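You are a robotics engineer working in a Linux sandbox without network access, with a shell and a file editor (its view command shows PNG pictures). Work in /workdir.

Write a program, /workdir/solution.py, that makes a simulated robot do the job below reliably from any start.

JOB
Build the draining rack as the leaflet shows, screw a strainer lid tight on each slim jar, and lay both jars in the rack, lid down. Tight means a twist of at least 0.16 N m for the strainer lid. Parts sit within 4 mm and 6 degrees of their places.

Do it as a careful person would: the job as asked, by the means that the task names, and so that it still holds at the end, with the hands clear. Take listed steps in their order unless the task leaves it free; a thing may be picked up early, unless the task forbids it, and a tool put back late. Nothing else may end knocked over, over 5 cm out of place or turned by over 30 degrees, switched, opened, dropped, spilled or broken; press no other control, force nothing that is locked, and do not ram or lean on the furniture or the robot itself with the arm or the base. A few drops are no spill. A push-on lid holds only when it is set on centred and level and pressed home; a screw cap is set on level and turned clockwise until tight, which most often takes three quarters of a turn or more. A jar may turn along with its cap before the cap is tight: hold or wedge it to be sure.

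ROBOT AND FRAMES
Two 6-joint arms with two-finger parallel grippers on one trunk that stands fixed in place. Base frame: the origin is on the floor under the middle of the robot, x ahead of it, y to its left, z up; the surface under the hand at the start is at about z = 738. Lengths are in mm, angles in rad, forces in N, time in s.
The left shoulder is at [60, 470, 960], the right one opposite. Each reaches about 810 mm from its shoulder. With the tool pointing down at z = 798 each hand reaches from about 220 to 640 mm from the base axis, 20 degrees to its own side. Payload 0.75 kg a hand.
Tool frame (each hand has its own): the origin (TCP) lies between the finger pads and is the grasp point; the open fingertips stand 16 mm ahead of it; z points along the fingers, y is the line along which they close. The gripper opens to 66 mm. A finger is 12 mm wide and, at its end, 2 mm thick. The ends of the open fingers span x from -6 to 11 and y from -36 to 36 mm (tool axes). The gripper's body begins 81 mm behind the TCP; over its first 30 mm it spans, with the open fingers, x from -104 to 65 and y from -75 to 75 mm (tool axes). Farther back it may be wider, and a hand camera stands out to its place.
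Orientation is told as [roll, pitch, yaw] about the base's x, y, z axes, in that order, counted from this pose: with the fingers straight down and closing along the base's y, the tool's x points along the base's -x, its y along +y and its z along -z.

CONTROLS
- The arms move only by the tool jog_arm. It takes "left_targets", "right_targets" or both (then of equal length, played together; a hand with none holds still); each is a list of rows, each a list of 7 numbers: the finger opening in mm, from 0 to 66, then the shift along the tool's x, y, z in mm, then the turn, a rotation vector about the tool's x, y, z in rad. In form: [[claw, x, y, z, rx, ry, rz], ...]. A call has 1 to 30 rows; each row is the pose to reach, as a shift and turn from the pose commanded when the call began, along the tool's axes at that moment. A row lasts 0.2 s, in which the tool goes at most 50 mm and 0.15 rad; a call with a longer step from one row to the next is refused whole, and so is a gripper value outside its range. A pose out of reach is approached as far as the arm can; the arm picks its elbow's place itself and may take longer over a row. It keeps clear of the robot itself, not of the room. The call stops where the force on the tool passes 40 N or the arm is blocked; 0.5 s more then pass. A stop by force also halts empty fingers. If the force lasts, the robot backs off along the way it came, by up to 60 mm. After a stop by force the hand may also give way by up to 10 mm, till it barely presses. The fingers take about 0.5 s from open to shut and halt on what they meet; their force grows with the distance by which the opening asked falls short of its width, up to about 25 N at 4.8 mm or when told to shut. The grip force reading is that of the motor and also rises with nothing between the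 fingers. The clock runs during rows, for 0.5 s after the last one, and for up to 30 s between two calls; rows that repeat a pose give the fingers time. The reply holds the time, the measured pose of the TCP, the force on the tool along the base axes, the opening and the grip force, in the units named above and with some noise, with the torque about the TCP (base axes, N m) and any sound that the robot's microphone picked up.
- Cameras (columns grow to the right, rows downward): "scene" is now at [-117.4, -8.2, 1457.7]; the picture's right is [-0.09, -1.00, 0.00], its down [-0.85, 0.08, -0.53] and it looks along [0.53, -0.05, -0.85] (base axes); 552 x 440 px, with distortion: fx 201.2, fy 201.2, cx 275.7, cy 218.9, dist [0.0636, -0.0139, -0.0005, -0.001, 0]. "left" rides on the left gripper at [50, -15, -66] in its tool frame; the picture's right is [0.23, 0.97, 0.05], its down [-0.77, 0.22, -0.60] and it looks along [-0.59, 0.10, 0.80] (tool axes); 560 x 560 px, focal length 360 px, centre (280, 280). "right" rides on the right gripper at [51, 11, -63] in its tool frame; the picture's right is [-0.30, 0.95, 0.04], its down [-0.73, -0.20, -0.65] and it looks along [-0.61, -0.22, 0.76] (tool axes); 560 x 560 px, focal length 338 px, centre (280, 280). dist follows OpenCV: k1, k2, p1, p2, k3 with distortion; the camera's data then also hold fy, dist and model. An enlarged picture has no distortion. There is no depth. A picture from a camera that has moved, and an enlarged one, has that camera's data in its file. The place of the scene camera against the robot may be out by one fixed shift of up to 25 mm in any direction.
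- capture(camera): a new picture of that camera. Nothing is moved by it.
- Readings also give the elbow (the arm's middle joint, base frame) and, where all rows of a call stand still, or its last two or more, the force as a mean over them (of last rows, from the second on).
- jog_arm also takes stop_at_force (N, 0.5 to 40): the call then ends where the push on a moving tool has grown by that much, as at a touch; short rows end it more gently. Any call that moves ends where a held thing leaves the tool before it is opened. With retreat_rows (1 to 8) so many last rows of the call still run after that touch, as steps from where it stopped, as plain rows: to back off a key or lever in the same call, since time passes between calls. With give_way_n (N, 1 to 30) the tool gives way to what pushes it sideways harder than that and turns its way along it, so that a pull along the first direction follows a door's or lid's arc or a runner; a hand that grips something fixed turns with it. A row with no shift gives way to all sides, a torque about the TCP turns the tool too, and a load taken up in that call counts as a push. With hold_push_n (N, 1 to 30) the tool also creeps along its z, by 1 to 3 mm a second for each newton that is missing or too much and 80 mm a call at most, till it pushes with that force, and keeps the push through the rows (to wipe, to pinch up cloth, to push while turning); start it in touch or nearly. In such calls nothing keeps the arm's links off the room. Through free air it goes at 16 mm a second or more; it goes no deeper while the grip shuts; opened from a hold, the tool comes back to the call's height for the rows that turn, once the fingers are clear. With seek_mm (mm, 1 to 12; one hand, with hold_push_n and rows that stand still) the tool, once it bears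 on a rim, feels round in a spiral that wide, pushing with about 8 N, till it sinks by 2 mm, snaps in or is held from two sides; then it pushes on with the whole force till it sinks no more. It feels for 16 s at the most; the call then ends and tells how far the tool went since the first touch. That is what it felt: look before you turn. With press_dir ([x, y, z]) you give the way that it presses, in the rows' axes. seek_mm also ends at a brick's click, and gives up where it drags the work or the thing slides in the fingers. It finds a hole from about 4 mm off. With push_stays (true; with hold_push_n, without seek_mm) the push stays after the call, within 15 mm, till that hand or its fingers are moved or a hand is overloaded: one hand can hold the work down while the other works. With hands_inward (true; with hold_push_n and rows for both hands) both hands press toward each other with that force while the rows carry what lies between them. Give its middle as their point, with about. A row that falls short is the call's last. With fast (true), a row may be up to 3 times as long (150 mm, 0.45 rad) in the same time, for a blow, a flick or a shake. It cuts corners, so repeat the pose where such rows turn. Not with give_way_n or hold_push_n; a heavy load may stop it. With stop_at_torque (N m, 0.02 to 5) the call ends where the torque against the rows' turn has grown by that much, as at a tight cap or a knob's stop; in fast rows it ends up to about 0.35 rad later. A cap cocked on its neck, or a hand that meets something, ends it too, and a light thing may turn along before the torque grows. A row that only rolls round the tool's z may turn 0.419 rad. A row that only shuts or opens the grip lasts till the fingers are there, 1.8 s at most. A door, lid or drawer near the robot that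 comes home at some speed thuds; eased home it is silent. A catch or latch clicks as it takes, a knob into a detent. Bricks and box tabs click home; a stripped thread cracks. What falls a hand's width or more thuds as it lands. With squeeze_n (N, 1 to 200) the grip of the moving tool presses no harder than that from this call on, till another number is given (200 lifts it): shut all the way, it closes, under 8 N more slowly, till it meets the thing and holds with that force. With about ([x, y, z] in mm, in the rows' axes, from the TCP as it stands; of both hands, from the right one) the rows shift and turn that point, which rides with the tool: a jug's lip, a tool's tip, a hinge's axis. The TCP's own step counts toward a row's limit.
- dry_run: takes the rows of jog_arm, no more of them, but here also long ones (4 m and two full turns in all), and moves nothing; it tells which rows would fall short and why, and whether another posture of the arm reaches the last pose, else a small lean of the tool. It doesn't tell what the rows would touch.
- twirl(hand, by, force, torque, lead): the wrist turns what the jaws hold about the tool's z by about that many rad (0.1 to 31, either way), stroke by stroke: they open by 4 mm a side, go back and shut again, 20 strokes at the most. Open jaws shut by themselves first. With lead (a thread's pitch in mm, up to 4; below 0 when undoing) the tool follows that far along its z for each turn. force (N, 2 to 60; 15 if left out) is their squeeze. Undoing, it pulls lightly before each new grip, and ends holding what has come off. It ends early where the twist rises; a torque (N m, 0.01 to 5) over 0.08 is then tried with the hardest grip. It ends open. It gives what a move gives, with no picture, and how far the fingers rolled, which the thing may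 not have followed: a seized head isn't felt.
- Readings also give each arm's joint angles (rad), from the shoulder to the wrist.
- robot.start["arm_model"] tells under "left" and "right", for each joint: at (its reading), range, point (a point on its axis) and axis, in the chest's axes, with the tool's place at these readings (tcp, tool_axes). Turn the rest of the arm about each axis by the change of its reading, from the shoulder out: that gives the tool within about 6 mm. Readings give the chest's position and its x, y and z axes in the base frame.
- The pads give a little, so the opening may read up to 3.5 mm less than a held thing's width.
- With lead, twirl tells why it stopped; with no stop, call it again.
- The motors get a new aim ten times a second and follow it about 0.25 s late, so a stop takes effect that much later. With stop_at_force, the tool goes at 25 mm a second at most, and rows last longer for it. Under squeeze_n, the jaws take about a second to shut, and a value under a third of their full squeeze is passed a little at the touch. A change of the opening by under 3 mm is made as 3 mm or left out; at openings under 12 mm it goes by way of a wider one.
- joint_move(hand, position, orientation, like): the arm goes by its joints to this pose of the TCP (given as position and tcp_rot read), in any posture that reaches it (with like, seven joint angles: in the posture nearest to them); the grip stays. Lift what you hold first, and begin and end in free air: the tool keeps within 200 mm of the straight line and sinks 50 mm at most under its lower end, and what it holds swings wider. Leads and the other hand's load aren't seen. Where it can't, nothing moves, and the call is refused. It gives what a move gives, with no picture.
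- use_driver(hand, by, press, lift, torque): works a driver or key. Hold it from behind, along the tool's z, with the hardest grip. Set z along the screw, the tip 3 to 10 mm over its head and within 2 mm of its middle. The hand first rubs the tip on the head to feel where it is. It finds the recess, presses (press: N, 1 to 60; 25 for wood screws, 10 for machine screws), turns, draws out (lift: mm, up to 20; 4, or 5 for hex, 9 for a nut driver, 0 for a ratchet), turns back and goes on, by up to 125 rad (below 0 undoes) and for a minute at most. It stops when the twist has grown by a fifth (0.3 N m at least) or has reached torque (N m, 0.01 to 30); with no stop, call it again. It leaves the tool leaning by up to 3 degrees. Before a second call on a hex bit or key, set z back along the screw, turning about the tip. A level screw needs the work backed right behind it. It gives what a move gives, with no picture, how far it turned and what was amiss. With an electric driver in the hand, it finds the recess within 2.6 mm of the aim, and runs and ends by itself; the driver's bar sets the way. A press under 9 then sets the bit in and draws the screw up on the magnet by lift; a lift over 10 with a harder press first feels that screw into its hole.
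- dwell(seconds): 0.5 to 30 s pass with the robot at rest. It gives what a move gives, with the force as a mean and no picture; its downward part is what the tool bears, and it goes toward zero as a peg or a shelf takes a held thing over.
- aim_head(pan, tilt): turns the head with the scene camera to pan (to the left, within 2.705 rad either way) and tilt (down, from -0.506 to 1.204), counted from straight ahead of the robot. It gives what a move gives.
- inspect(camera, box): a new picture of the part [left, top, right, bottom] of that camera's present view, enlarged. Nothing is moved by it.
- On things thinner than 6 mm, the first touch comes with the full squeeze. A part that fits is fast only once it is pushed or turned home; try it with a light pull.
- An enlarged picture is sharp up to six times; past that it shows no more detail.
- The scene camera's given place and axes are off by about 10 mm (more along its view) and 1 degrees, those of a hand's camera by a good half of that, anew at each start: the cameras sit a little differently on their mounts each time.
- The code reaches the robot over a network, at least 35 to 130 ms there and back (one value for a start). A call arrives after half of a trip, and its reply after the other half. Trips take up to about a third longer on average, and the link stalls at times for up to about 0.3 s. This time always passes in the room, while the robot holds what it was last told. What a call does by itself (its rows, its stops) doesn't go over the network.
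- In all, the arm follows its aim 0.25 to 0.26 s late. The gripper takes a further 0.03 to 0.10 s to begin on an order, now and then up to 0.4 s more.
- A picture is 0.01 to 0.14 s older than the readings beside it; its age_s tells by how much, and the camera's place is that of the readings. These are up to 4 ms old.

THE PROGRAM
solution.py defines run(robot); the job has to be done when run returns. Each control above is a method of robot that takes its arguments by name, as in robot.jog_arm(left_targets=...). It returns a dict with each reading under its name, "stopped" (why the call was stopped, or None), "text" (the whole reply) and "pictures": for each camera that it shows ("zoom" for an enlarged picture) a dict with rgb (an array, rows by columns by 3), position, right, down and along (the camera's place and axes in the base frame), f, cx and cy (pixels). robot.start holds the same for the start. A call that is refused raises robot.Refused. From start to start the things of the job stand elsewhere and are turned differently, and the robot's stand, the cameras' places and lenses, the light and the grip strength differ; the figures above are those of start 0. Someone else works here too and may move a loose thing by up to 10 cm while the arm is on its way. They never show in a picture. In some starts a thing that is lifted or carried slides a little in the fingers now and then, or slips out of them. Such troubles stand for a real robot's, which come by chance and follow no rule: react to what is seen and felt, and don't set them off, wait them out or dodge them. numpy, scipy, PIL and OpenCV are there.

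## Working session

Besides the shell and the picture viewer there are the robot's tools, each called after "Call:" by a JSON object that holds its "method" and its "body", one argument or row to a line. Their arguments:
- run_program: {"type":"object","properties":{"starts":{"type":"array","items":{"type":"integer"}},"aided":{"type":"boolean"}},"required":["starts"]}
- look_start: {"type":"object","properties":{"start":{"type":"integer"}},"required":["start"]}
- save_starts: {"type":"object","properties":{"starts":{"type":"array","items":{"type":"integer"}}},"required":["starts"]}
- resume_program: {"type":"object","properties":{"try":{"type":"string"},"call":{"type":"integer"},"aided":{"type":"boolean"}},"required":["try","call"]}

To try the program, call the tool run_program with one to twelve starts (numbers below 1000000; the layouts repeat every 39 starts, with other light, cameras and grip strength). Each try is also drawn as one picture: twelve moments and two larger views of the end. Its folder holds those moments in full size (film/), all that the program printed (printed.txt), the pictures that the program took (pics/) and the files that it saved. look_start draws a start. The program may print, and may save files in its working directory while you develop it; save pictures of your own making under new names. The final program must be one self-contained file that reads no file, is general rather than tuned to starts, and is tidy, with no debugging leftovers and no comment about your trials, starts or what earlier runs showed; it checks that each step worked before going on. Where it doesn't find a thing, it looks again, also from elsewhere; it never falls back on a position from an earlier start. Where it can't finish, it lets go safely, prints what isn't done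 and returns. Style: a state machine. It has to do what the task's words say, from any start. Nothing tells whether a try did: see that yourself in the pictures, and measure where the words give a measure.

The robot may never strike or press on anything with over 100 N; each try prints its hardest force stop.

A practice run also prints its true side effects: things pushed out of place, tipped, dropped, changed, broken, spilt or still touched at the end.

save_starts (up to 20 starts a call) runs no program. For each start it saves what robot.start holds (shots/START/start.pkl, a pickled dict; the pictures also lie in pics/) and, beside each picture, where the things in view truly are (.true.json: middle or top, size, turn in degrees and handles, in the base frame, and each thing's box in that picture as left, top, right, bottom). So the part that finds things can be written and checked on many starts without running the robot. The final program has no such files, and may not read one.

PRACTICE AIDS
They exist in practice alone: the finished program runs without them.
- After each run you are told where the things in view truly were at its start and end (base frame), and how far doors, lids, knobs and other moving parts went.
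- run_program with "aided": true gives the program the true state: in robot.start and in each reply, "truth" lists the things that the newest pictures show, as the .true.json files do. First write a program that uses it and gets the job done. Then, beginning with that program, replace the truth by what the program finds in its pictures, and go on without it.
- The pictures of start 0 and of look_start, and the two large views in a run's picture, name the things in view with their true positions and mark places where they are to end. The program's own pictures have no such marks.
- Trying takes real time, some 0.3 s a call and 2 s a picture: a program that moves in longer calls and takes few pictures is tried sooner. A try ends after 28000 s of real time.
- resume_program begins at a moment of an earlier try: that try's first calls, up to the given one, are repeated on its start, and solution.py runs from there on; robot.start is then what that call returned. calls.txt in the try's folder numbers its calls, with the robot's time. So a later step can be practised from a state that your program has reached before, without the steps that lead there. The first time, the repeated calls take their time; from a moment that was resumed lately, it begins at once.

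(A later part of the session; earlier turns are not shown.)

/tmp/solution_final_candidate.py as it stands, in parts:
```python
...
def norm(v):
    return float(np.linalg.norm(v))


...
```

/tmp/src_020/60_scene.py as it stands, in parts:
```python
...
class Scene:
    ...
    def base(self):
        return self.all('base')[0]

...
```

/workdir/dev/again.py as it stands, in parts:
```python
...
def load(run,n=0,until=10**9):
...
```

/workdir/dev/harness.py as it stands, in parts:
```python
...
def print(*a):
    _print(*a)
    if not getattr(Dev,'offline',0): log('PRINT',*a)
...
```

Call:
{"method": "run_program", "body": {
  "starts": [24,25,26,27,28,29,30,31,32,33,34,35]
}}

```text
start 24: the program ran to its end; ended at 1244 s after 811 calls; force stops 0; side effects: none; picture: runs/048_start24/film.png
truly, at the start (base frame, mm): rack base middle [442.0, -50.0, 757.0], turned -14.0 degrees; rack rail middle [444.0, 212.0, 774.0], turned -8.0 degrees; rack rail middle [498.0, 205.0, 774.0], turned -8.0 degrees; rack rail middle [569.0, 191.0, 774.0], turned -6.0 degrees; rack side middle [464.0, -369.0, 806.0], turned 90.0 degrees; slim jar middle [501.0, -221.0, 809.0], turned -149.0 degrees; rack side middle [477.0, -406.0, 806.0], turned 80.0 degrees; slim jar middle [494.0, -323.0, 809.0], turned -30.0 degrees; strainer lid middle [399.0, -241.0, 763.0], turned 1.0 degrees; strainer lid middle [399.0, -313.0, 763.0], turned -42.0 degrees; jar board middle [455.0, -311.0, 758.0], turned -88.0 degrees; rail board middle [497.0, 205.0, 761.0], turned -98.0 degrees; rack leaflet middle [763.0, 11.0, 879.0], turned -87.0 degrees
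truly, at the end (base frame, mm): rack base middle [284.0, -51.0, 757.0], turned 86.0 degrees; rack rail middle [320.0, -54.0, 793.0], turned -4.0 degrees; rack rail middle [266.0, -51.0, 810.0], turned -4.0 degrees; rack rail middle [231.0, -49.0, 845.0], turned -4.0 degrees; rack side middle [284.0, 39.0, 804.0], turned 86.0 degrees; slim jar middle [273.0, -90.0, 847.0], turned 93.0 degrees; rack side middle [272.0, -141.0, 804.0], turned 86.0 degrees; slim jar middle [279.0, -10.0, 847.0], turned -82.0 degrees; strainer lid middle [308.0, -92.0, 811.0], turned -110.0 degrees; strainer lid middle [314.0, -12.0, 811.0], turned -123.0 degrees; jar board middle [455.0, -311.0, 758.0], turned -88.0 degrees; rail board middle [498.0, 205.0, 761.0], turned -98.0 degrees
slot_side: stopped in row 28 (right hand): the held thing left the tool; the commanded pose is now the measured one
hold_jar: the jar is not where it was
lay_jar: the jar has slid in the fingers
The rack is built, and both jars lie in it with their lids tight.

start 25: the program ran to its end; ended at 1099 s after 769 calls; force stops 0; side effects: none; picture: runs/048_start25/film.png
truly, at the start (base frame, mm): rack base middle [571.0, -43.0, 748.0], turned -96.0 degrees; rack rail middle [538.0, 239.0, 765.0], turned -11.0 degrees; rack rail middle [592.0, 229.0, 765.0], turned -11.0 degrees; rack rail middle [646.0, 218.0, 765.0], turned 169.0 degrees; rack side middle [524.0, -428.0, 797.0], turned 73.0 degrees; slim jar middle [596.0, -279.0, 800.0], turned -82.0 degrees; rack side middle [517.0, -457.0, 797.0], turned 74.0 degrees; slim jar middle [616.0, -346.0, 800.0], turned -73.0 degrees; strainer lid middle [536.0, -222.0, 754.0], turned 155.0 degrees; strainer lid middle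 [501.0, -287.0, 754.0], turned 91.0 degrees; jar board middle [549.0, -346.0, 749.0], turned -106.0 degrees; rail board middle [591.0, 229.0, 752.0], turned -101.0 degrees
truly, at the end (base frame, mm): rack base middle [294.0, -51.0, 748.0], turned 90.0 degrees; rack rail middle [329.0, -52.0, 784.0], turned 0.0 degrees; rack rail middle [275.0, -51.0, 801.0], turned 0.0 degrees; rack rail middle [240.0, -50.0, 836.0], turned 180.0 degrees; rack side middle [288.0, 39.0, 795.0], turned 90.0 degrees; slim jar middle [285.0, -90.0, 838.0], turned 31.0 degrees; rack side middle [287.0, -142.0, 795.0], turned 90.0 degrees; slim jar middle [285.0, -15.0, 838.0], turned 170.0 degrees; strainer lid middle [320.0, -91.0, 802.0], turned 79.0 degrees; strainer lid middle [320.0, -15.0, 802.0], turned -72.0 degrees; jar board middle [549.0, -346.0, 749.0], turned -106.0 degrees
hold_jar: the jar is not where it was
The rack is built, and both jars lie in it with their lids tight.

start 26: the program ran to its end; ended at 1165 s after 788 calls; force stops 0; side effects: none; picture: runs/048_start26/film.png
truly, at the start (base frame, mm): rack base middle [477.0, 40.0, 747.0], turned 4.0 degrees; rack rail middle [416.0, 314.0, 760.0], turned 16.0 degrees; rack rail middle [483.0, 313.0, 764.0], turned 4.0 degrees; rack rail middle [538.0, 317.0, 764.0], turned 4.0 degrees; rack side middle [536.0, -316.0, 797.0], turned 96.0 degrees; slim jar middle [556.0, -184.0, 799.0], turned 120.0 degrees; rack side middle [538.0, -365.0, 797.0], turned 97.0 degrees; slim jar middle [539.0, -266.0, 799.0], turned -93.0 degrees; strainer lid middle [467.0, -168.0, 753.0], turned 126.0 degrees; strainer lid middle [447.0, -258.0, 753.0], turned -173.0 degrees; rail board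 middle [483.0, 313.0, 751.0], turned -86.0 degrees; jar board middle [518.0, -265.0, 748.0], turned -82.0 degrees
truly, at the end (base frame, mm): rack base middle [298.0, -47.0, 747.0], turned 91.0 degrees; rack rail middle [245.0, -48.0, 836.0], turned 1.0 degrees; rack rail middle [334.0, -47.0, 784.0], turned 1.0 degrees; rack rail middle [280.0, -48.0, 800.0], turned 1.0 degrees; rack side middle [291.0, 42.0, 795.0], turned 91.0 degrees; slim jar middle [290.0, -8.0, 837.0], turned -27.0 degrees; rack side middle [293.0, -137.0, 795.0], turned 91.0 degrees; slim jar middle [290.0, -86.0, 837.0], turned 51.0 degrees; strainer lid middle [325.0, -8.0, 802.0], turned -104.0 degrees; strainer lid middle [326.0, -85.0, 802.0], turned 56.0 degrees; rail board middle [476.0, 315.0, 751.0], turned -85.0 degrees; jar board middle [518.0, -265.0, 748.0], turned -82.0 degrees
draw_base: the base is not where it was
The rack is built, and both jars lie in it with their lids tight.

start 27: the program ran to its end; ended at 975 s after 671 calls; force stops 0; side effects: none; picture: runs/048_start27/film.png
truly, at the start (base frame, mm): rack base middle [446.0, 39.0, 747.0], turned -13.0 degrees; rack rail middle [449.0, 308.0, 764.0], turned -11.0 degrees; rack rail middle [503.0, 297.0, 764.0], turned -11.0 degrees; rack rail middle [557.0, 286.0, 764.0], turned -11.0 degrees; rack side middle [570.0, -306.0, 797.0], turned -72.0 degrees; slim jar middle [543.0, -143.0, 799.0], turned -164.0 degrees; rack side middle [583.0, -362.0, 797.0], turned 107.0 degrees; slim jar middle [583.0, -227.0, 799.0], turned -146.0 degrees; strainer lid middle [468.0, -165.0, 753.0], turned 66.0 degrees; strainer lid middle [488.0, -248.0, 753.0], turned 69.0 degrees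; jar board middle [549.0, -240.0, 748.0], turned -72.0 degrees; rail board middle [502.0, 297.0, 751.0], turned -101.0 degrees
truly, at the end (base frame, mm): rack base middle [294.0, -46.0, 747.0], turned 92.0 degrees; rack rail middle [329.0, -45.0, 784.0], turned 2.0 degrees; rack rail middle [276.0, -48.0, 801.0], turned 2.0 degrees; rack rail middle [241.0, -49.0, 836.0], turned 2.0 degrees; rack side middle [284.0, 43.0, 795.0], turned 92.0 degrees; slim jar middle [287.0, -85.0, 837.0], turned 96.0 degrees; rack side middle [291.0, -137.0, 795.0], turned 93.0 degrees; slim jar middle [284.0, -8.0, 837.0], turned -106.0 degrees; strainer lid middle [322.0, -83.0, 802.0], turned -173.0 degrees; strainer lid middle [319.0, -6.0, 802.0], turned -51.0 degrees; rail board middle [505.0, 297.0, 751.0], turned -101.0 degrees; jar board middle [549.0, -240.0, 748.0], turned -72.0 degrees
The rack is built, and both jars lie in it with their lids tight.

start 28: the program ran to its end; ended at 1118 s after 754 calls; force stops 0; side effects: none; picture: runs/048_start28/film.png
truly, at the start (base frame, mm): rack base middle [442.0, 26.0, 756.0], turned 5.0 degrees; rack rail middle [427.0, 303.0, 773.0], turned -7.0 degrees; rack rail middle [482.0, 296.0, 773.0], turned -7.0 degrees; rack rail middle [536.0, 289.0, 773.0], turned -7.0 degrees; rack side middle [534.0, -319.0, 806.0], turned 102.0 degrees; slim jar middle [553.0, -151.0, 808.0], turned 31.0 degrees; rack side middle [539.0, -344.0, 806.0], turned 105.0 degrees; slim jar middle [564.0, -230.0, 808.0], turned -173.0 degrees; strainer lid middle [447.0, -183.0, 762.0], turned -114.0 degrees; strainer lid middle [469.0, -285.0, 762.0], turned -163.0 degrees; jar board middle [519.0,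 -250.0, 757.0], turned -78.0 degrees; rail board middle [481.0, 296.0, 760.0], turned -97.0 degrees
truly, at the end (base frame, mm): rack base middle [291.0, -55.0, 756.0], turned 89.0 degrees; rack rail middle [326.0, -56.0, 793.0], turned -1.0 degrees; rack rail middle [273.0, -55.0, 809.0], turned -1.0 degrees; rack rail middle [238.0, -55.0, 845.0], turned -1.0 degrees; rack side middle [283.0, -145.0, 804.0], turned 89.0 degrees; slim jar middle [284.0, -16.0, 846.0], turned 75.0 degrees; rack side middle [287.0, 34.0, 804.0], turned 89.0 degrees; slim jar middle [282.0, -95.0, 846.0], turned 104.0 degrees; strainer lid middle [317.0, -95.0, 811.0], turned -9.0 degrees; strainer lid middle [319.0, -17.0, 811.0], turned -121.0 degrees; rail board middle [482.0, 296.0, 760.0], turned -97.0 degrees; jar board middle [519.0, -250.0, 757.0], turned -78.0 degrees
hold_jar: the jar is not where it was
The rack is built, and both jars lie in it with their lids tight.

start 29: the program ran to its end; ended at 1107 s after 740 calls; force stops 0; side effects: none; picture: runs/048_start29/film.png
truly, at the start (base frame, mm): rack base middle [469.0, 19.0, 754.0], turned -91.0 degrees; rack rail middle [505.0, 279.0, 771.0], turned -1.0 degrees; rack rail middle [560.0, 278.0, 771.0], turned 167.0 degrees; rack rail middle [615.0, 278.0, 771.0], turned -1.0 degrees; rack side middle [533.0, -338.0, 804.0], turned 79.0 degrees; slim jar middle [615.0, -202.0, 806.0], turned -95.0 degrees; rack side middle [531.0, -364.0, 804.0], turned 81.0 degrees; slim jar middle [585.0, -294.0, 806.0], turned 65.0 degrees; strainer lid middle [507.0, -171.0, 760.0], turned 7.0 degrees; strainer lid middle [484.0, -269.0, 760.0], turned 120.0 degrees; jar board middle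 [547.0, -269.0, 755.0], turned -101.0 degrees; rail board middle [559.0, 279.0, 758.0], turned -91.0 degrees
truly, at the end (base frame, mm): rack base middle [299.0, -59.0, 754.0], turned 91.0 degrees; rack rail middle [335.0, -58.0, 791.0], turned 1.0 degrees; rack rail middle [281.0, -59.0, 808.0], turned -179.0 degrees; rack rail middle [246.0, -59.0, 843.0], turned 1.0 degrees; rack side middle [295.0, -149.0, 802.0], turned 91.0 degrees; slim jar middle [292.0, -99.0, 844.0], turned 36.0 degrees; rack side middle [291.0, 31.0, 802.0], turned 91.0 degrees; slim jar middle [290.0, -20.0, 845.0], turned 40.0 degrees; strainer lid middle [326.0, -19.0, 809.0], turned 14.0 degrees; strainer lid middle [327.0, -98.0, 809.0], turned 92.0 degrees; jar board middle [546.0, -269.0, 755.0], turned -101.0 degrees; rail board middle [559.0, 278.0, 758.0], turned -91.0 degrees
stand_jar: stopped in row 7 (right hand): the held thing left the tool; the commanded pose is now the measured one
The rack is built, and both jars lie in it with their lids tight.

start 30: the program ran to its end; ended at 1048 s after 728 calls; force stops 0; side effects: none; picture: runs/048_start30/film.png
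truly, at the start (base frame, mm): rack base middle [568.0, 14.0, 752.0], turned 162.0 degrees; rack rail middle [512.0, 285.0, 769.0], turned 164.0 degrees; rack rail middle [549.0, 278.0, 769.0], turned -16.0 degrees; rack rail middle [614.0, 262.0, 765.0], turned 11.0 degrees; rack side middle [544.0, -331.0, 802.0], turned 103.0 degrees; slim jar middle [544.0, -159.0, 804.0], turned -13.0 degrees; rack side middle [554.0, -364.0, 802.0], turned 101.0 degrees; slim jar middle [571.0, -261.0, 804.0], turned -50.0 degrees; strainer lid middle [467.0, -175.0, 758.0], turned -98.0 degrees; strainer lid middle [486.0, -273.0, 758.0], turned -43.0 degrees; jar board middle [532.0, -251.0, 753.0], turned -79.0 degrees
truly, at the end (base frame, mm): rack base middle [290.0, -52.0, 752.0], turned 89.0 degrees; rack rail middle [325.0, -54.0, 789.0], turned -1.0 degrees; rack rail middle [272.0, -53.0, 806.0], turned -1.0 degrees; rack rail middle [237.0, -52.0, 841.0], turned -1.0 degrees; rack side middle [286.0, 38.0, 800.0], turned 89.0 degrees; slim jar middle [283.0, -14.0, 842.0], turned 106.0 degrees; rack side middle [282.0, -142.0, 800.0], turned 89.0 degrees; slim jar middle [281.0, -90.0, 842.0], turned -32.0 degrees; strainer lid middle [316.0, -91.0, 807.0], turned -58.0 degrees; strainer lid middle [318.0, -15.0, 807.0], turned 77.0 degrees; jar board middle [532.0, -251.0, 753.0], turned -79.0 degrees; rail board middle [548.0, 278.0, 756.0], turned -106.0 degrees
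hold_jar: the jar is not where it was
The rack is built, and both jars lie in it with their lids tight.

start 31: the program ran to its end; ended at 1054 s after 702 calls; force stops 0; side effects: none; picture: runs/048_start31/film.png
truly, at the start (base frame, mm): rack base middle [433.0, -70.0, 740.0], turned 19.0 degrees; rack rail middle [465.0, 205.0, 757.0], turned 0.0 degrees; rack rail middle [520.0, 204.0, 757.0], turned 0.0 degrees; rack rail middle [590.0, 203.0, 757.0], turned 0.0 degrees; rack side middle [451.0, -454.0, 789.0], turned 85.0 degrees; slim jar middle [504.0, -286.0, 792.0], turned 74.0 degrees; rack side middle [459.0, -479.0, 789.0], turned 86.0 degrees; slim jar middle [510.0, -387.0, 792.0], turned -59.0 degrees; strainer lid middle [414.0, -286.0, 746.0], turned -47.0 degrees; strainer lid middle [419.0, -388.0, 746.0], turned -54.0 degrees; jar board middle [462.0, -375.0, 741.0], turned -96.0 degrees; rail board middle [520.0, 204.0, 744.0], turned -90.0 degrees
truly, at the end (base frame, mm): rack base middle [285.0, -47.0, 740.0], turned 90.0 degrees; rack rail middle [320.0, -49.0, 776.0], turned 0.0 degrees; rack rail middle [267.0, -47.0, 793.0], turned 0.0 degrees; rack rail middle [232.0, -48.0, 829.0], turned 1.0 degrees; rack side middle [279.0, 42.0, 787.0], turned 90.0 degrees; slim jar middle [277.0, -88.0, 830.0], turned -131.0 degrees; rack side middle [278.0, -137.0, 787.0], turned 90.0 degrees; slim jar middle [277.0, -7.0, 830.0], turned 150.0 degrees; strainer lid middle [312.0, -88.0, 795.0], turned -97.0 degrees; strainer lid middle [312.0, -8.0, 795.0], turned 74.0 degrees; jar board middle [462.0, -375.0, 741.0], turned -96.0 degrees; rail board middle [521.0, 204.0, 744.0], turned -90.0 degrees
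draw_base: stopped in row 5 (right hand): the held thing left the tool; the commanded pose is now the measured one
The rack is built, and both jars lie in it with their lids tight.

start 32: the program ran to its end; ended at 994 s after 688 calls; force stops 0; side effects: none; picture: runs/048_start32/film.png
truly, at the start (base frame, mm): rack base middle [475.0, -70.0, 743.0], turned -157.0 degrees; rack rail middle [491.0, 229.0, 760.0], turned -19.0 degrees; rack rail middle [543.0, 211.0, 760.0], turned -19.0 degrees; rack rail middle [595.0, 193.0, 760.0], turned -19.0 degrees; rack side middle [496.0, -402.0, 792.0], turned 95.0 degrees; slim jar middle [548.0, -243.0, 795.0], turned 79.0 degrees; rack side middle [522.0, -442.0, 792.0], turned 104.0 degrees; slim jar middle [568.0, -327.0, 795.0], turned 87.0 degrees; strainer lid middle [455.0, -242.0, 749.0], turned 166.0 degrees; strainer lid middle [474.0, -339.0, 749.0], turned 178.0 degrees; jar board middle [502.0, -348.0, 744.0], turned -83.0 degrees; rail board middle [543.0, 211.0, 747.0], turned -109.0 degrees
truly, at the end (base frame, mm): rack base middle [290.0, -60.0, 743.0], turned 89.0 degrees; rack rail middle [325.0, -61.0, 779.0], turned -1.0 degrees; rack rail middle [272.0, -61.0, 796.0], turned -1.0 degrees; rack rail middle [237.0, -59.0, 831.0], turned -1.0 degrees; rack side middle [285.0, 30.0, 790.0], turned 89.0 degrees; slim jar middle [283.0, -20.0, 833.0], turned 28.0 degrees; rack side middle [282.0, -150.0, 790.0], turned 89.0 degrees; slim jar middle [281.0, -98.0, 833.0], turned -150.0 degrees; strainer lid middle [316.0, -99.0, 797.0], turned 68.0 degrees; strainer lid middle [317.0, -21.0, 797.0], turned -129.0 degrees; jar board middle [502.0, -348.0,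 744.0], turned -83.0 degrees; rail board middle [543.0, 211.0, 747.0], turned -109.0 degrees
The rack is built, and both jars lie in it with their lids tight.

start 33: the program ran to its end; ended at 1081 s after 746 calls; force stops 0; side effects: none; picture: runs/048_start33/film.png
truly, at the start (base frame, mm): rack base middle [528.0, -1.0, 749.0], turned 178.0 degrees; rack rail middle [512.0, 289.0, 766.0], turned 6.0 degrees; rack rail middle [566.0, 295.0, 766.0], turned 6.0 degrees; rack rail middle [621.0, 300.0, 766.0], turned 6.0 degrees; rack side middle [545.0, -352.0, 798.0], turned 83.0 degrees; slim jar middle [655.0, -178.0, 801.0], turned -147.0 degrees; rack side middle [556.0, -380.0, 798.0], turned 79.0 degrees; slim jar middle [614.0, -272.0, 801.0], turned 25.0 degrees; strainer lid middle [556.0, -177.0, 755.0], turned -94.0 degrees; strainer lid middle [525.0, -250.0, 755.0], turned -3.0 degrees; rail board middle [566.0, 295.0, 753.0], turned -84.0 degrees; jar board middle [578.0, -267.0, 750.0], turned -101.0 degrees
truly, at the end (base frame, mm): rack base middle [293.0, -50.0, 749.0], turned 90.0 degrees; rack rail middle [328.0, -51.0, 785.0], turned 0.0 degrees; rack rail middle [275.0, -51.0, 802.0], turned 0.0 degrees; rack rail middle [240.0, -51.0, 837.0], turned 0.0 degrees; rack side middle [287.0, 39.0, 796.0], turned 90.0 degrees; slim jar middle [285.0, -11.0, 839.0], turned -105.0 degrees; rack side middle [286.0, -140.0, 796.0], turned 90.0 degrees; slim jar middle [284.0, -89.0, 839.0], turned -87.0 degrees; strainer lid middle [320.0, -11.0, 803.0], turned 129.0 degrees; strainer lid middle [320.0, -90.0, 803.0], turned -121.0 degrees; rail board middle [566.0, 295.0, 753.0], turned -85.0 degrees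; jar board middle [578.0, -267.0, 750.0], turned -101.0 degrees
The rack is built, and both jars lie in it with their lids tight.

start 34: the program ran to its end; ended at 993 s after 690 calls; force stops 0; side effects: none; picture: runs/048_start34/film.png
truly, at the start (base frame, mm): rack base middle [496.0, -44.0, 740.0], turned -115.0 degrees; rack rail middle [473.0, 228.0, 757.0], turned -176.0 degrees; rack rail middle [528.0, 220.0, 757.0], turned -8.0 degrees; rack rail middle [582.0, 212.0, 757.0], turned -8.0 degrees; rack side middle [504.0, -410.0, 790.0], turned 98.0 degrees; slim jar middle [538.0, -242.0, 792.0], turned 15.0 degrees; rack side middle [492.0, -478.0, 790.0], turned 93.0 degrees; slim jar middle [535.0, -343.0, 792.0], turned -180.0 degrees; strainer lid middle [414.0, -250.0, 746.0], turned 43.0 degrees; strainer lid middle [454.0, -366.0, 746.0], turned 97.0 degrees; jar board middle [486.0, -364.0, 741.0], turned -87.0 degrees; rail board middle [527.0, 220.0, 744.0], turned -98.0 degrees
truly, at the end (base frame, mm): rack base middle [290.0, -51.0, 740.0], turned 93.0 degrees; rack rail middle [272.0, -51.0, 793.0], turned -178.0 degrees; rack rail middle [326.0, -50.0, 777.0], turned 2.0 degrees; rack rail middle [237.0, -54.0, 829.0], turned 2.0 degrees; rack side middle [280.0, 39.0, 788.0], turned 93.0 degrees; slim jar middle [284.0, -89.0, 830.0], turned -59.0 degrees; rack side middle [288.0, -140.0, 788.0], turned 93.0 degrees; slim jar middle [280.0, -11.0, 830.0], turned -81.0 degrees; strainer lid middle [319.0, -87.0, 795.0], turned -125.0 degrees; strainer lid middle [315.0, -10.0, 795.0], turned -80.0 degrees; jar board middle [486.0, -364.0, 741.0], turned -87.0 degrees; rail board middle [529.0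, 220.0, 744.0], turned -98.0 degrees
The rack is built, and both jars lie in it with their lids tight.

start 35: the program ran to its end; ended at 1410 s after 1039 calls; force stops 0; side effects: none; picture: runs/048_start35/film.png
truly, at the start (base frame, mm): rack base middle [486.0, 20.0, 760.0], turned 3.0 degrees; rack rail middle [444.0, 313.0, 777.0], turned -10.0 degrees; rack rail middle [485.0, 302.0, 777.0], turned -17.0 degrees; rack rail middle [552.0, 295.0, 777.0], turned -10.0 degrees; rack side middle [528.0, -318.0, 809.0], turned 88.0 degrees; slim jar middle [579.0, -179.0, 812.0], turned 11.0 degrees; rack side middle [527.0, -363.0, 809.0], turned 88.0 degrees; slim jar middle [558.0, -272.0, 812.0], turned 50.0 degrees; strainer lid middle [484.0, -137.0, 766.0], turned -134.0 degrees; strainer lid middle [471.0, -261.0, 766.0], turned -117.0 degrees; rail board middle [497.0, 304.0, 764.0], turned -100.0 degrees; jar board middle [531.0, -249.0, 761.0], turned -92.0 degrees
truly, at the end (base frame, mm): rack base middle [299.0, -53.0, 760.0], turned 90.0 degrees; rack rail middle [335.0, -54.0, 796.0], turned 0.0 degrees; rack rail middle [281.0, -53.0, 813.0], turned 0.0 degrees; rack rail middle [246.0, -54.0, 848.0], turned 0.0 degrees; rack side middle [294.0, 37.0, 807.0], turned 90.0 degrees; slim jar middle [291.0, -13.0, 850.0], turned 91.0 degrees; rack side middle [292.0, -143.0, 807.0], turned 90.0 degrees; slim jar middle [291.0, -93.0, 850.0], turned -122.0 degrees; strainer lid middle [327.0, -13.0, 814.0], turned 139.0 degrees; strainer lid middle [326.0, -93.0, 814.0], turned 9.0 degrees; rail board middle [500.0, 304.0, 764.0], turned -100.0 degrees; jar board middle [531.0, -249.0, 761.0], turned -92.0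 degrees
set_lid: the lid does not go onto the neck
The rack is built, and both jars lie in it with their lids tight.
```

Call:
{"method": "run_program", "body": {
  "starts": [36,37,38]
}}

```text
start 36: the program ran to its end; ended at 1028 s after 707 calls; force stops 0; side effects: none; picture: runs/049_start36/film.png
truly, at the start (base frame, mm): rack base middle [518.0, -40.0, 743.0], turned -102.0 degrees; rack rail middle [464.0, 222.0, 760.0], turned -167.0 degrees; rack rail middle [519.0, 224.0, 760.0], turned 2.0 degrees; rack rail middle [574.0, 226.0, 760.0], turned -178.0 degrees; rack side middle [510.0, -385.0, 792.0], turned 76.0 degrees; slim jar middle [596.0, -258.0, 795.0], turned 175.0 degrees; rack side middle [499.0, -429.0, 792.0], turned 76.0 degrees; slim jar middle [554.0, -338.0, 795.0], turned 112.0 degrees; strainer lid middle [500.0, -213.0, 749.0], turned 50.0 degrees; strainer lid middle [486.0, -318.0, 749.0], turned -92.0 degrees; jar board middle [527.0, -317.0, 744.0], turned -104.0 degrees; rail board middle [519.0, 224.0, 747.0], turned -88.0 degrees
truly, at the end (base frame, mm): rack base middle [291.0, -61.0, 743.0], turned 92.0 degrees; rack rail middle [273.0, -60.0, 796.0], turned -179.0 degrees; rack rail middle [327.0, -60.0, 779.0], turned 1.0 degrees; rack rail middle [238.0, -60.0, 831.0], turned -179.0 degrees; rack side middle [283.0, 30.0, 790.0], turned 92.0 degrees; slim jar middle [282.0, -21.0, 833.0], turned -77.0 degrees; rack side middle [287.0, -149.0, 790.0], turned 92.0 degrees; slim jar middle [284.0, -98.0, 833.0], turned 174.0 degrees; strainer lid middle [319.0, -98.0, 797.0], turned 159.0 degrees; strainer lid middle [317.0, -21.0, 797.0], turned 152.0 degrees; jar board middle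 [527.0, -317.0, 744.0], turned -104.0 degrees; rail board middle [519.0, 224.0, 747.0], turned -88.0 degrees
take_lid: the lid is not where it was
The rack is built, and both jars lie in it with their lids tight.

start 37: the program ran to its end; ended at 1020 s after 688 calls; force stops 0; side effects: none; picture: runs/049_start37/film.png
truly, at the start (base frame, mm): rack base middle [557.0, -40.0, 754.0], turned -167.0 degrees; rack rail middle [452.0, 217.0, 771.0], turned -8.0 degrees; rack rail middle [507.0, 210.0, 771.0], turned -8.0 degrees; rack rail middle [561.0, 202.0, 771.0], turned -8.0 degrees; rack side middle [597.0, -426.0, 803.0], turned 106.0 degrees; slim jar middle [557.0, -265.0, 806.0], turned -68.0 degrees; rack side middle [609.0, -470.0, 803.0], turned 106.0 degrees; slim jar middle [620.0, -318.0, 806.0], turned 171.0 degrees; strainer lid middle [497.0, -299.0, 760.0], turned 54.0 degrees; strainer lid middle [551.0, -364.0, 760.0], turned -28.0 degrees; rail board middle [506.0, 210.0, 758.0], turned -98.0 degrees; jar board middle [577.0, -359.0, 755.0], turned -74.0 degrees
truly, at the end (base frame, mm): rack base middle [296.0, -54.0, 754.0], turned 89.0 degrees; rack rail middle [332.0, -55.0, 790.0], turned -1.0 degrees; rack rail middle [279.0, -53.0, 807.0], turned -1.0 degrees; rack rail middle [244.0, -52.0, 842.0], turned -1.0 degrees; rack side middle [292.0, 36.0, 801.0], turned 89.0 degrees; slim jar middle [288.0, -93.0, 844.0], turned 3.0 degrees; rack side middle [289.0, -144.0, 801.0], turned 89.0 degrees; slim jar middle [289.0, -14.0, 844.0], turned -74.0 degrees; strainer lid middle [323.0, -94.0, 808.0], turned 169.0 degrees; strainer lid middle [324.0, -15.0, 808.0], turned 60.0 degrees; jar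 board middle [577.0, -359.0, 755.0], turned -74.0 degrees; rail board middle [507.0, 210.0, 758.0], turned -98.0 degrees
The rack is built, and both jars lie in it with their lids tight.

start 38: the program ran to its end; ended at 964 s after 651 calls; force stops 0; side effects: none; picture: runs/049_start38/film.png
truly, at the start (base frame, mm): rack base middle [453.0, -15.0, 755.0], turned -179.0 degrees; rack rail middle [416.0, 307.0, 772.0], turned 8.0 degrees; rack rail middle [471.0, 315.0, 772.0], turned 8.0 degrees; rack rail middle [526.0, 322.0, 772.0], turned 175.0 degrees; rack side middle [530.0, -337.0, 804.0], turned 80.0 degrees; slim jar middle [585.0, -198.0, 807.0], turned -127.0 degrees; rack side middle [522.0, -381.0, 804.0], turned 80.0 degrees; slim jar middle [577.0, -289.0, 807.0], turned 152.0 degrees; strainer lid middle [521.0, -160.0, 761.0], turned -23.0 degrees; strainer lid middle [505.0, -267.0, 761.0], turned -174.0 degrees; jar board middle [542.0, -268.0, 756.0], turned -100.0 degrees
truly, at the end (base frame, mm): rack base middle [285.0, -41.0, 755.0], turned 86.0 degrees; rack rail middle [321.0, -45.0, 791.0], turned -4.0 degrees; rack rail middle [232.0, -39.0, 843.0], turned -4.0 degrees; rack rail middle [267.0, -41.0, 808.0], turned 176.0 degrees; rack side middle [273.0, -132.0, 802.0], turned 86.0 degrees; slim jar middle [280.0, -4.0, 845.0], turned -125.0 degrees; rack side middle [285.0, 48.0, 802.0], turned 86.0 degrees; slim jar middle [274.0, -81.0, 845.0], turned 125.0 degrees; strainer lid middle [309.0, -83.0, 809.0], turned -141.0 degrees; strainer lid middle [315.0, -6.0, 810.0], turned -149.0 degrees; rail board middle [471.0, 315.0, 759.0], turned -82.0 degrees; jar board middle [542.0,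 -268.0, 756.0], turned -100.0 degrees
The rack is built, and both jars lie in it with their lids tight.
```

View /workdir/runs/048_start35/film.png

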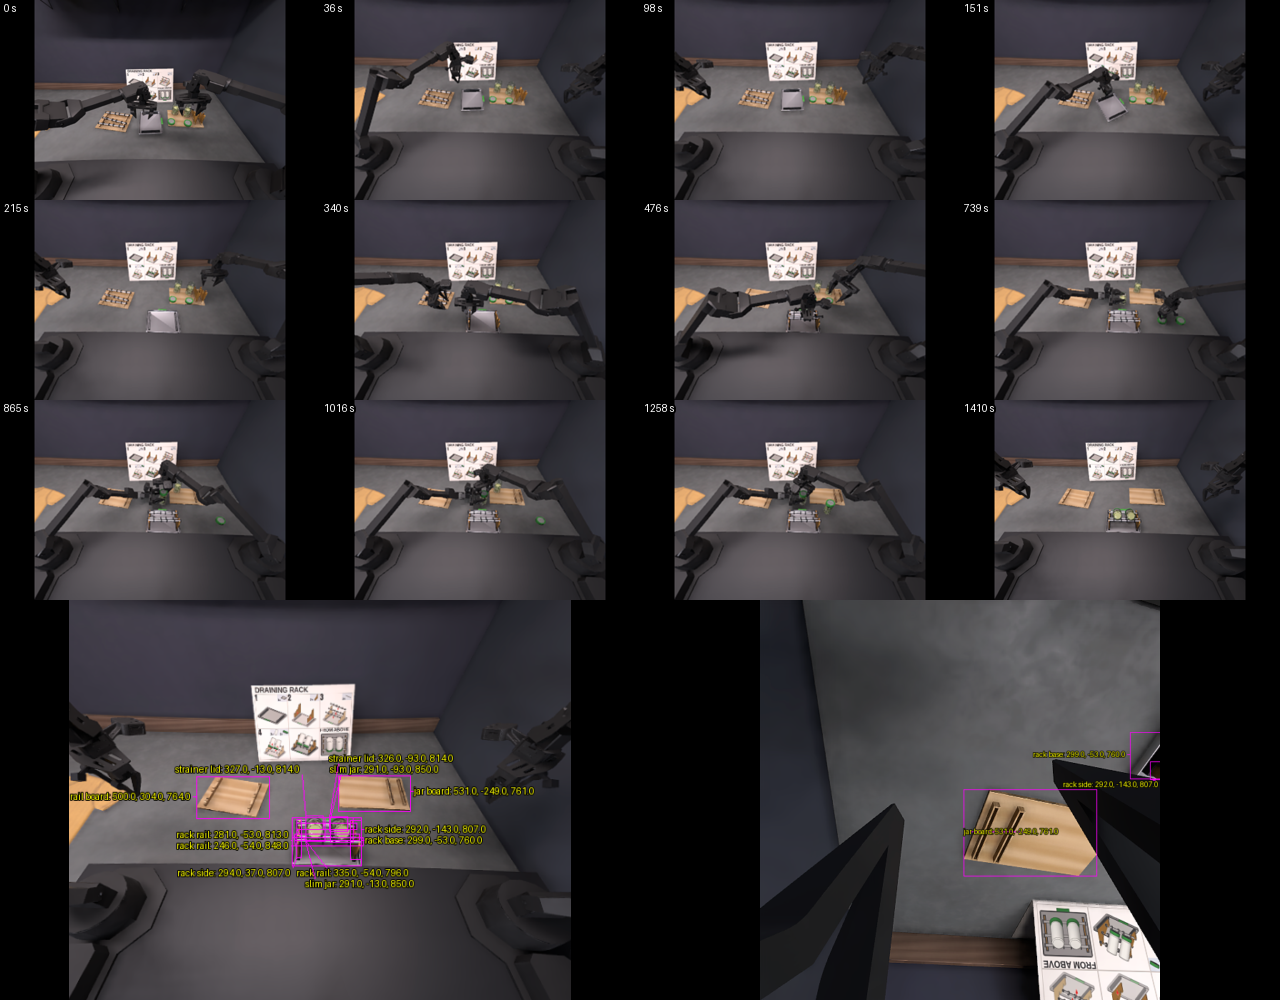

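```bash
cd /workdir && ls runs/048_start35 runs/048_start35/film | head -50; cat runs/048_start35/printed.txt; head -5 runs/048_start35/calls.txt | cut -c1-300
```

```text
runs/048_start35:
calls.txt
film
film.png
pics
printed.txt
solution.py

runs/048_start35/film:
00_0s.png
01_36s.png
02_98s.png
03_151s.png
04_215s.png
05_340s.png
06_476s.png
07_739s.png
08_865s.png
09_1016s.png
10_1258s.png
11_1410s.png
set_lid: the lid does not go onto the neck
The rack is built, and both jars lie in it with their lids tight.
1 0.8 s joint_move
2 5.2 s jog_arm
3 5.9 s joint_move
4 12.6 s jog_arm
5 13.8 s aim_head
```

```bash
cd /workdir && cat > /tmp/ends.py <<'E'
import numpy as np
# start: base(x,y,z,yaw), rails, sides, jars, lids
D={
24:((284,-51,757,86),[(320,-54,793),(266,-51,810),(231,-49,845)],[(284,39,804),(272,-141,804)],[(273,-90,847),(279,-10,847)],[(308,-92,811),(314,-12,811)]),
25:((294,-51,748,90),[(329,-52,784),(275,-51,801),(240,-50,836)],[(288,39,795),(287,-142,795)],[(285,-90,838),(285,-15,838)],[(320,-91,802),(320,-15,802)]),
26:((298,-47,747,91),[(334,-47,784),(280,-48,800),(245,-48,836)],[(291,42,795),(293,-137,795)],[(290,-86,837),(290,-8,837)],[(326,-85,802),(325,-8,802)]),
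27:((294,-46,747,92),[(329,-45,784),(276,-48,801),(241,-49,836)],[(284,43,795),(291,-137,795)],[(287,-85,837),(284,-8,837)],[(322,-83,802),(319,-6,802)]),
28:((291,-55,756,89),[(326,-56,793),(273,-55,809),(238,-55,845)],[(287,34,804),(283,-145,804)],[(282,-95,846),(284,-16,846)],[(317,-95,811),(319,-17,811)]),
29:((299,-59,754,91),[(335,-58,791),(281,-59,808),(246,-59,843)],[(291,31,802),(295,-149,802)],[(292,-99,844),(290,-20,845)],[(327,-98,809),(326,-19,809)]),
30:((290,-52,752,89),[(325,-54,789),(272,-53,806),(237,-52,841)],[(286,38,800),(282,-142,800)],[(281,-90,842),(283,-14,842)],[(316,-91,807),(318,-15,807)]),
31:((285,-47,740,90),[(320,-49,776),(267,-47,793),(232,-48,829)],[(279,42,787),(278,-137,787)],[(277,-88,830),(277,-7,830)],[(312,-88,795),(312,-8,795)]),
32:((290,-60,743,89),[(325,-61,779),(272,-61,796),(237,-59,831)],[(285,30,790),(282,-150,790)],[(281,-98,833),(283,-20,833)],[(316,-99,797),(317,-21,797)]),
33:((293,-50,749,90),[(328,-51,785),(275,-51,802),(240,-51,837)],[(287,39,796),(286,-140,796)],[(284,-89,839),(285,-11,839)],[(320,-90,803),(320,-11,803)]),
34:((290,-51,740,93),[(326,-50,777),(272,-51,793),(237,-54,829)],[(280,39,788),(288,-140,788)],[(284,-89,830),(280,-11,830)],[(319,-87,795),(315,-10,795)]),
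35:((299,-53,760,90),[(335,-54,796),(281,-53,813),(246,-54,848)],[(294,37,807),(292,-143,807)],[(291,-93,850),(291,-13,850)],[(326,-93,814),(327,-13,814)]),
36:((291,-61,743,92),[(327,-60,779),(273,-60,796),(238,-60,831)],[(283,30,790),(287,-149,790)],[(284,-98,833),(282,-21,833)],[(319,-98,797),(317,-21,797)]),
37:((296,-54,754,89),[(332,-55,790),(279,-53,807),(244,-52,842)],[(292,36,801),(289,-144,801)],[(288,-93,844),(289,-14,844)],[(323,-94,808),(324,-15,808)]),
38:((285,-41,755,86),[(321,-45,791),(267,-41,808),(232,-39,843)],[(285,48,802),(273,-132,802)],[(274,-81,845),(280,-4,845)],[(309,-83,809),(315,-6,810)]),
}
A=[]
for s,(b,*g) in D.items():
    a=np.radians(b[3]-90); R=np.array([[np.cos(a),-np.sin(a),0],[np.sin(a),np.cos(a),0],[0,0,1]])
    P=(np.array(sum(g,[]),float)-b[:3])@R; A.append(P)
    print(s,'jar y',P[5:7,1].round(1),'lid-jar',np.linalg.norm(P[7:9]-P[5:7],axis=1).round(1),'rail y',P[:3,1].round(1),'side x',P[3:5,0].round(1))
A=np.array(A); M=np.median(A,0)
print(M.round(1)); print('worst off median',np.linalg.norm(A-M,axis=2).max(0).round(1))
E
python3 /tmp/ends.py; grep -n "BAY" src/*.py | head -20; ls start0 start0/pics
```

```text
24 jar y [-39.7  40.6] lid-jar [50.2 50.2] rail y [-0.5 -1.3 -1.7] side x [-6.3 -5.7]
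25 jar y [-39.  36.] lid-jar [50.2 50.2] rail y [-1.  0.  1.] side x [-6. -7.]
26 jar y [-38.9  39.1] lid-jar [50.2 49.5] rail y [-0.6 -0.7 -0.1] side x [-5.4 -6.6]
27 jar y [-38.7  38.3] lid-jar [49.5 49.5] rail y [-0.2 -1.4 -1.1] side x [-6.9 -6.2]
28 jar y [-40.2  38.9] lid-jar [49.5 49.5] rail y [-0.4 -0.3 -0.9] side x [-5.6 -6.4]
29 jar y [-39.9  39.2] lid-jar [49.5 50.9] rail y [0.4 0.3 0.9] side x [-6.4 -5.6]
30 jar y [-38.2  37.9] lid-jar [49.5 49.5] rail y [-1.4 -1.3 -0.9] side x [-5.6 -6.4]
31 jar y [-41.  40.] lid-jar [49.5 49.5] rail y [-2.  0. -1.] side x [-6. -7.]
32 jar y [-38.2  39.9] lid-jar [50.2 49.5] rail y [-0.4 -1.3  0.1] side x [-6.6 -6.4]
33 jar y [-39.  39.] lid-jar [50.9 50.2] rail y [-1. -1. -1.] side x [-6. -7.]
34 jar y [-37.6  40.5] lid-jar [49.5 49.5] rail y [-0.9  0.9 -0.2] side x [-5.3 -6.7]
35 jar y [-40.  40.] lid-jar [50.2 50.9] rail y [-1.  0. -1.] side x [-5. -7.]
36 jar y [-36.7  40.3] lid-jar [50.2 50.2] rail y [-0.3  1.6  2.8] side x [-4.8 -7.1]
37 jar y [-39.1  39.9] lid-jar [50.2 50.2] rail y [-0.4  0.7  1.1] side x [-5.6 -5.4]
38 jar y [-40.7  36.6] lid-jar [50.2 49.5] rail y [-1.5 -1.3 -1.7] side x [-6.2 -5.6]
[[ 36.   -0.6  36. ]
 [-18.   -0.3  53. ]
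 [-53.   -0.9  88. ]
 [ -6.   89.9  47. ]
 [ -6.4 -90.1  47. ]
 [ -8.3 -39.   90. ]
 [ -7.8  39.2  90. ]
 [ 26.9 -39.5  54. ]
 [ 27.3  39.1  55. ]]
worst off median [1.7 1.9 3.8 1.8 2.4 2.3 3.4 2.3 3.5]
src/20_shapes.py:10:JAR_RADIUS, JAR_HEIGHT, BAY_X = 27.9, 107.7, 39.0
src/78_jars.py:212:BAYS = (BAY_X, -BAY_X)
src/78_jars.py:235:    return {bay: next((jar for jar in jars if lies_in_bay(jar, scene.base, bay)), None) for bay in BAYS}
start0:
pics

start0/pics:
000_left.json
000_left.png
000_right.json
000_right.png
000_scene.json
000_scene.png
```

```bash
cd /workdir && cat > /tmp/mont.py <<'E'
import glob
from PIL import Image, ImageDraw
fs=sorted(glob.glob('runs/04[89]_start*'))
W=Image.new('RGB',(5*330,3*260))
for i,f in enumerate(fs):
    ps=sorted(glob.glob(f+'/pics/*.png'),key=lambda p:int(p.split('/')[-1].split('_')[0]))
    z=[p for p in ps if 'zoom' in p]
    p=(z or ps)[-1]
    im=Image.open(p).convert('RGB'); im.thumbnail((330,260))
    ImageDraw.Draw(im).text((3,3),f[-7:]+' '+p.split('/')[-1],fill='yellow')
    W.paste(im,((i%5)*330,(i//5)*260))
W.save('/tmp/m.png')
E
python3 /tmp/mont.py
```

```text
(no output)
```

View /tmp/m.png

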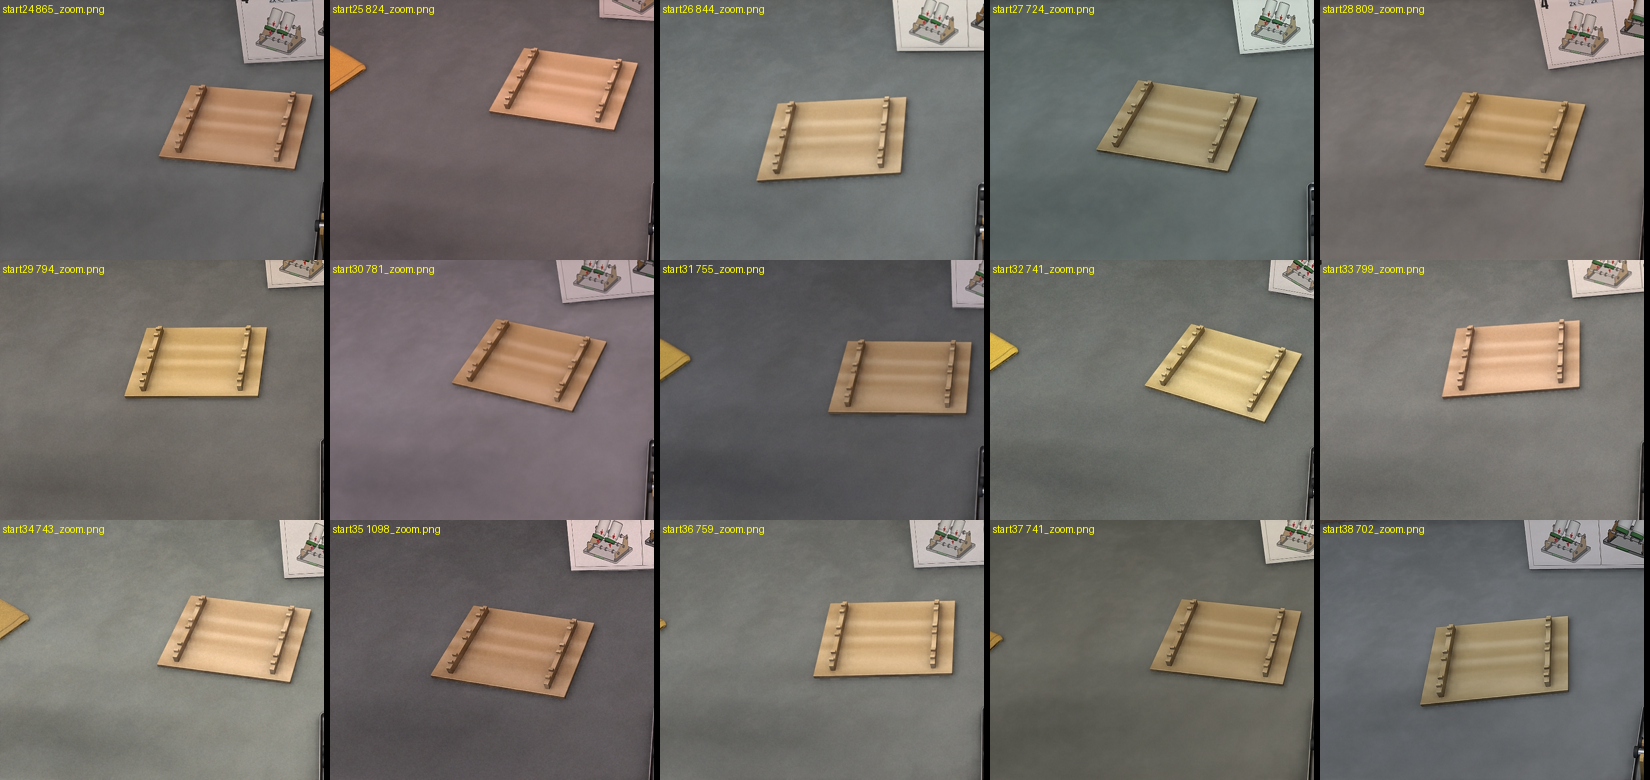

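```bash
cd /workdir && ls runs/049_start38/pics | sort -n | tail -12; cat > /tmp/mont.py <<'E'
import glob, json, numpy as np
from PIL import Image, ImageDraw
fs=sorted(glob.glob('runs/04[89]_start*'))
W=Image.new('RGB',(5*330,3*280))
for i,f in enumerate(fs):
    ps=sorted(glob.glob(f+'/pics/*zoom.png'),key=lambda p:int(p.split('/')[-1].split('_')[0]))[-8:]
    best=None
    for p in ps:
        j=json.load(open(p[:-4]+'.json'))
        j=j.get('camera',j) if isinstance(j.get('camera',None),dict) else j
        if i==0 and best is None: print(j)
        try:
            d=np.array([290,-50,800.])-np.array(j['position'])
            u=j['cx']+j['f']*(d@j['right'])/(d@j['along']); v=j['cy']+j['f']*(d@j['down'])/(d@j['along'])
        except Exception as e:
            print(e); raise SystemExit
        im=Image.open(p); r=j['f']*135/(d@j['along'])
        if r*.7<u<im.width-r*.7 and r*.5<v<im.height-r*.5: best=(p,u,v,r)
    p,u,v,r=best
    im=Image.open(p).convert('RGB').crop((int(u-r),int(v-r*.85),int(u+r),int(v+r*.85))).resize((330,280),Image.LANCZOS)
    ImageDraw.Draw(im).text((3,3),f[-7:]+' '+p.split('/')[-1],fill='yellow')
    W.paste(im,((i%5)*330,(i//5)*280))
W.save('/tmp/m.png')
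E
python3 /tmp/mont.py | cut -c1-400 | head -5
```

```text
697_zoom.json
697_zoom.png
698_zoom.json
698_zoom.png
699_zoom.json
699_zoom.png
700_zoom.json
700_zoom.png
701_zoom.json
701_zoom.png
702_zoom.json
702_zoom.png
{'position': [-106.5, -0.2, 1468.7], 'right': [-0.0017, -1.0, 0.0], 'down': [-0.7829, 0.0013, -0.6221], 'along': [0.6221, -0.0011, -0.7829], 'f': 915.5, 'cx': -151.1, 'cy': 271.4, 'age_s': 0.108}
{'position': [-106.5, -0.2, 1468.7], 'right': [-0.0017, -1.0, 0.0], 'down': [-0.7829, 0.0013, -0.6221], 'along': [0.6221, -0.0011, -0.7829], 'f': 891.0, 'cx': 613.8, 'cy': 254.1, 'age_s': 0.111}
{'position': [-106.5, -0.2, 1468.7], 'right': [-0.0017, -1.0, 0.0], 'down': [-0.7829, 0.0013, -0.6221], 'along': [0.6221, -0.0011, -0.7829], 'f': 1320.9, 'cx': 200.3, 'cy': 9.9, 'age_s': 0.116}
```

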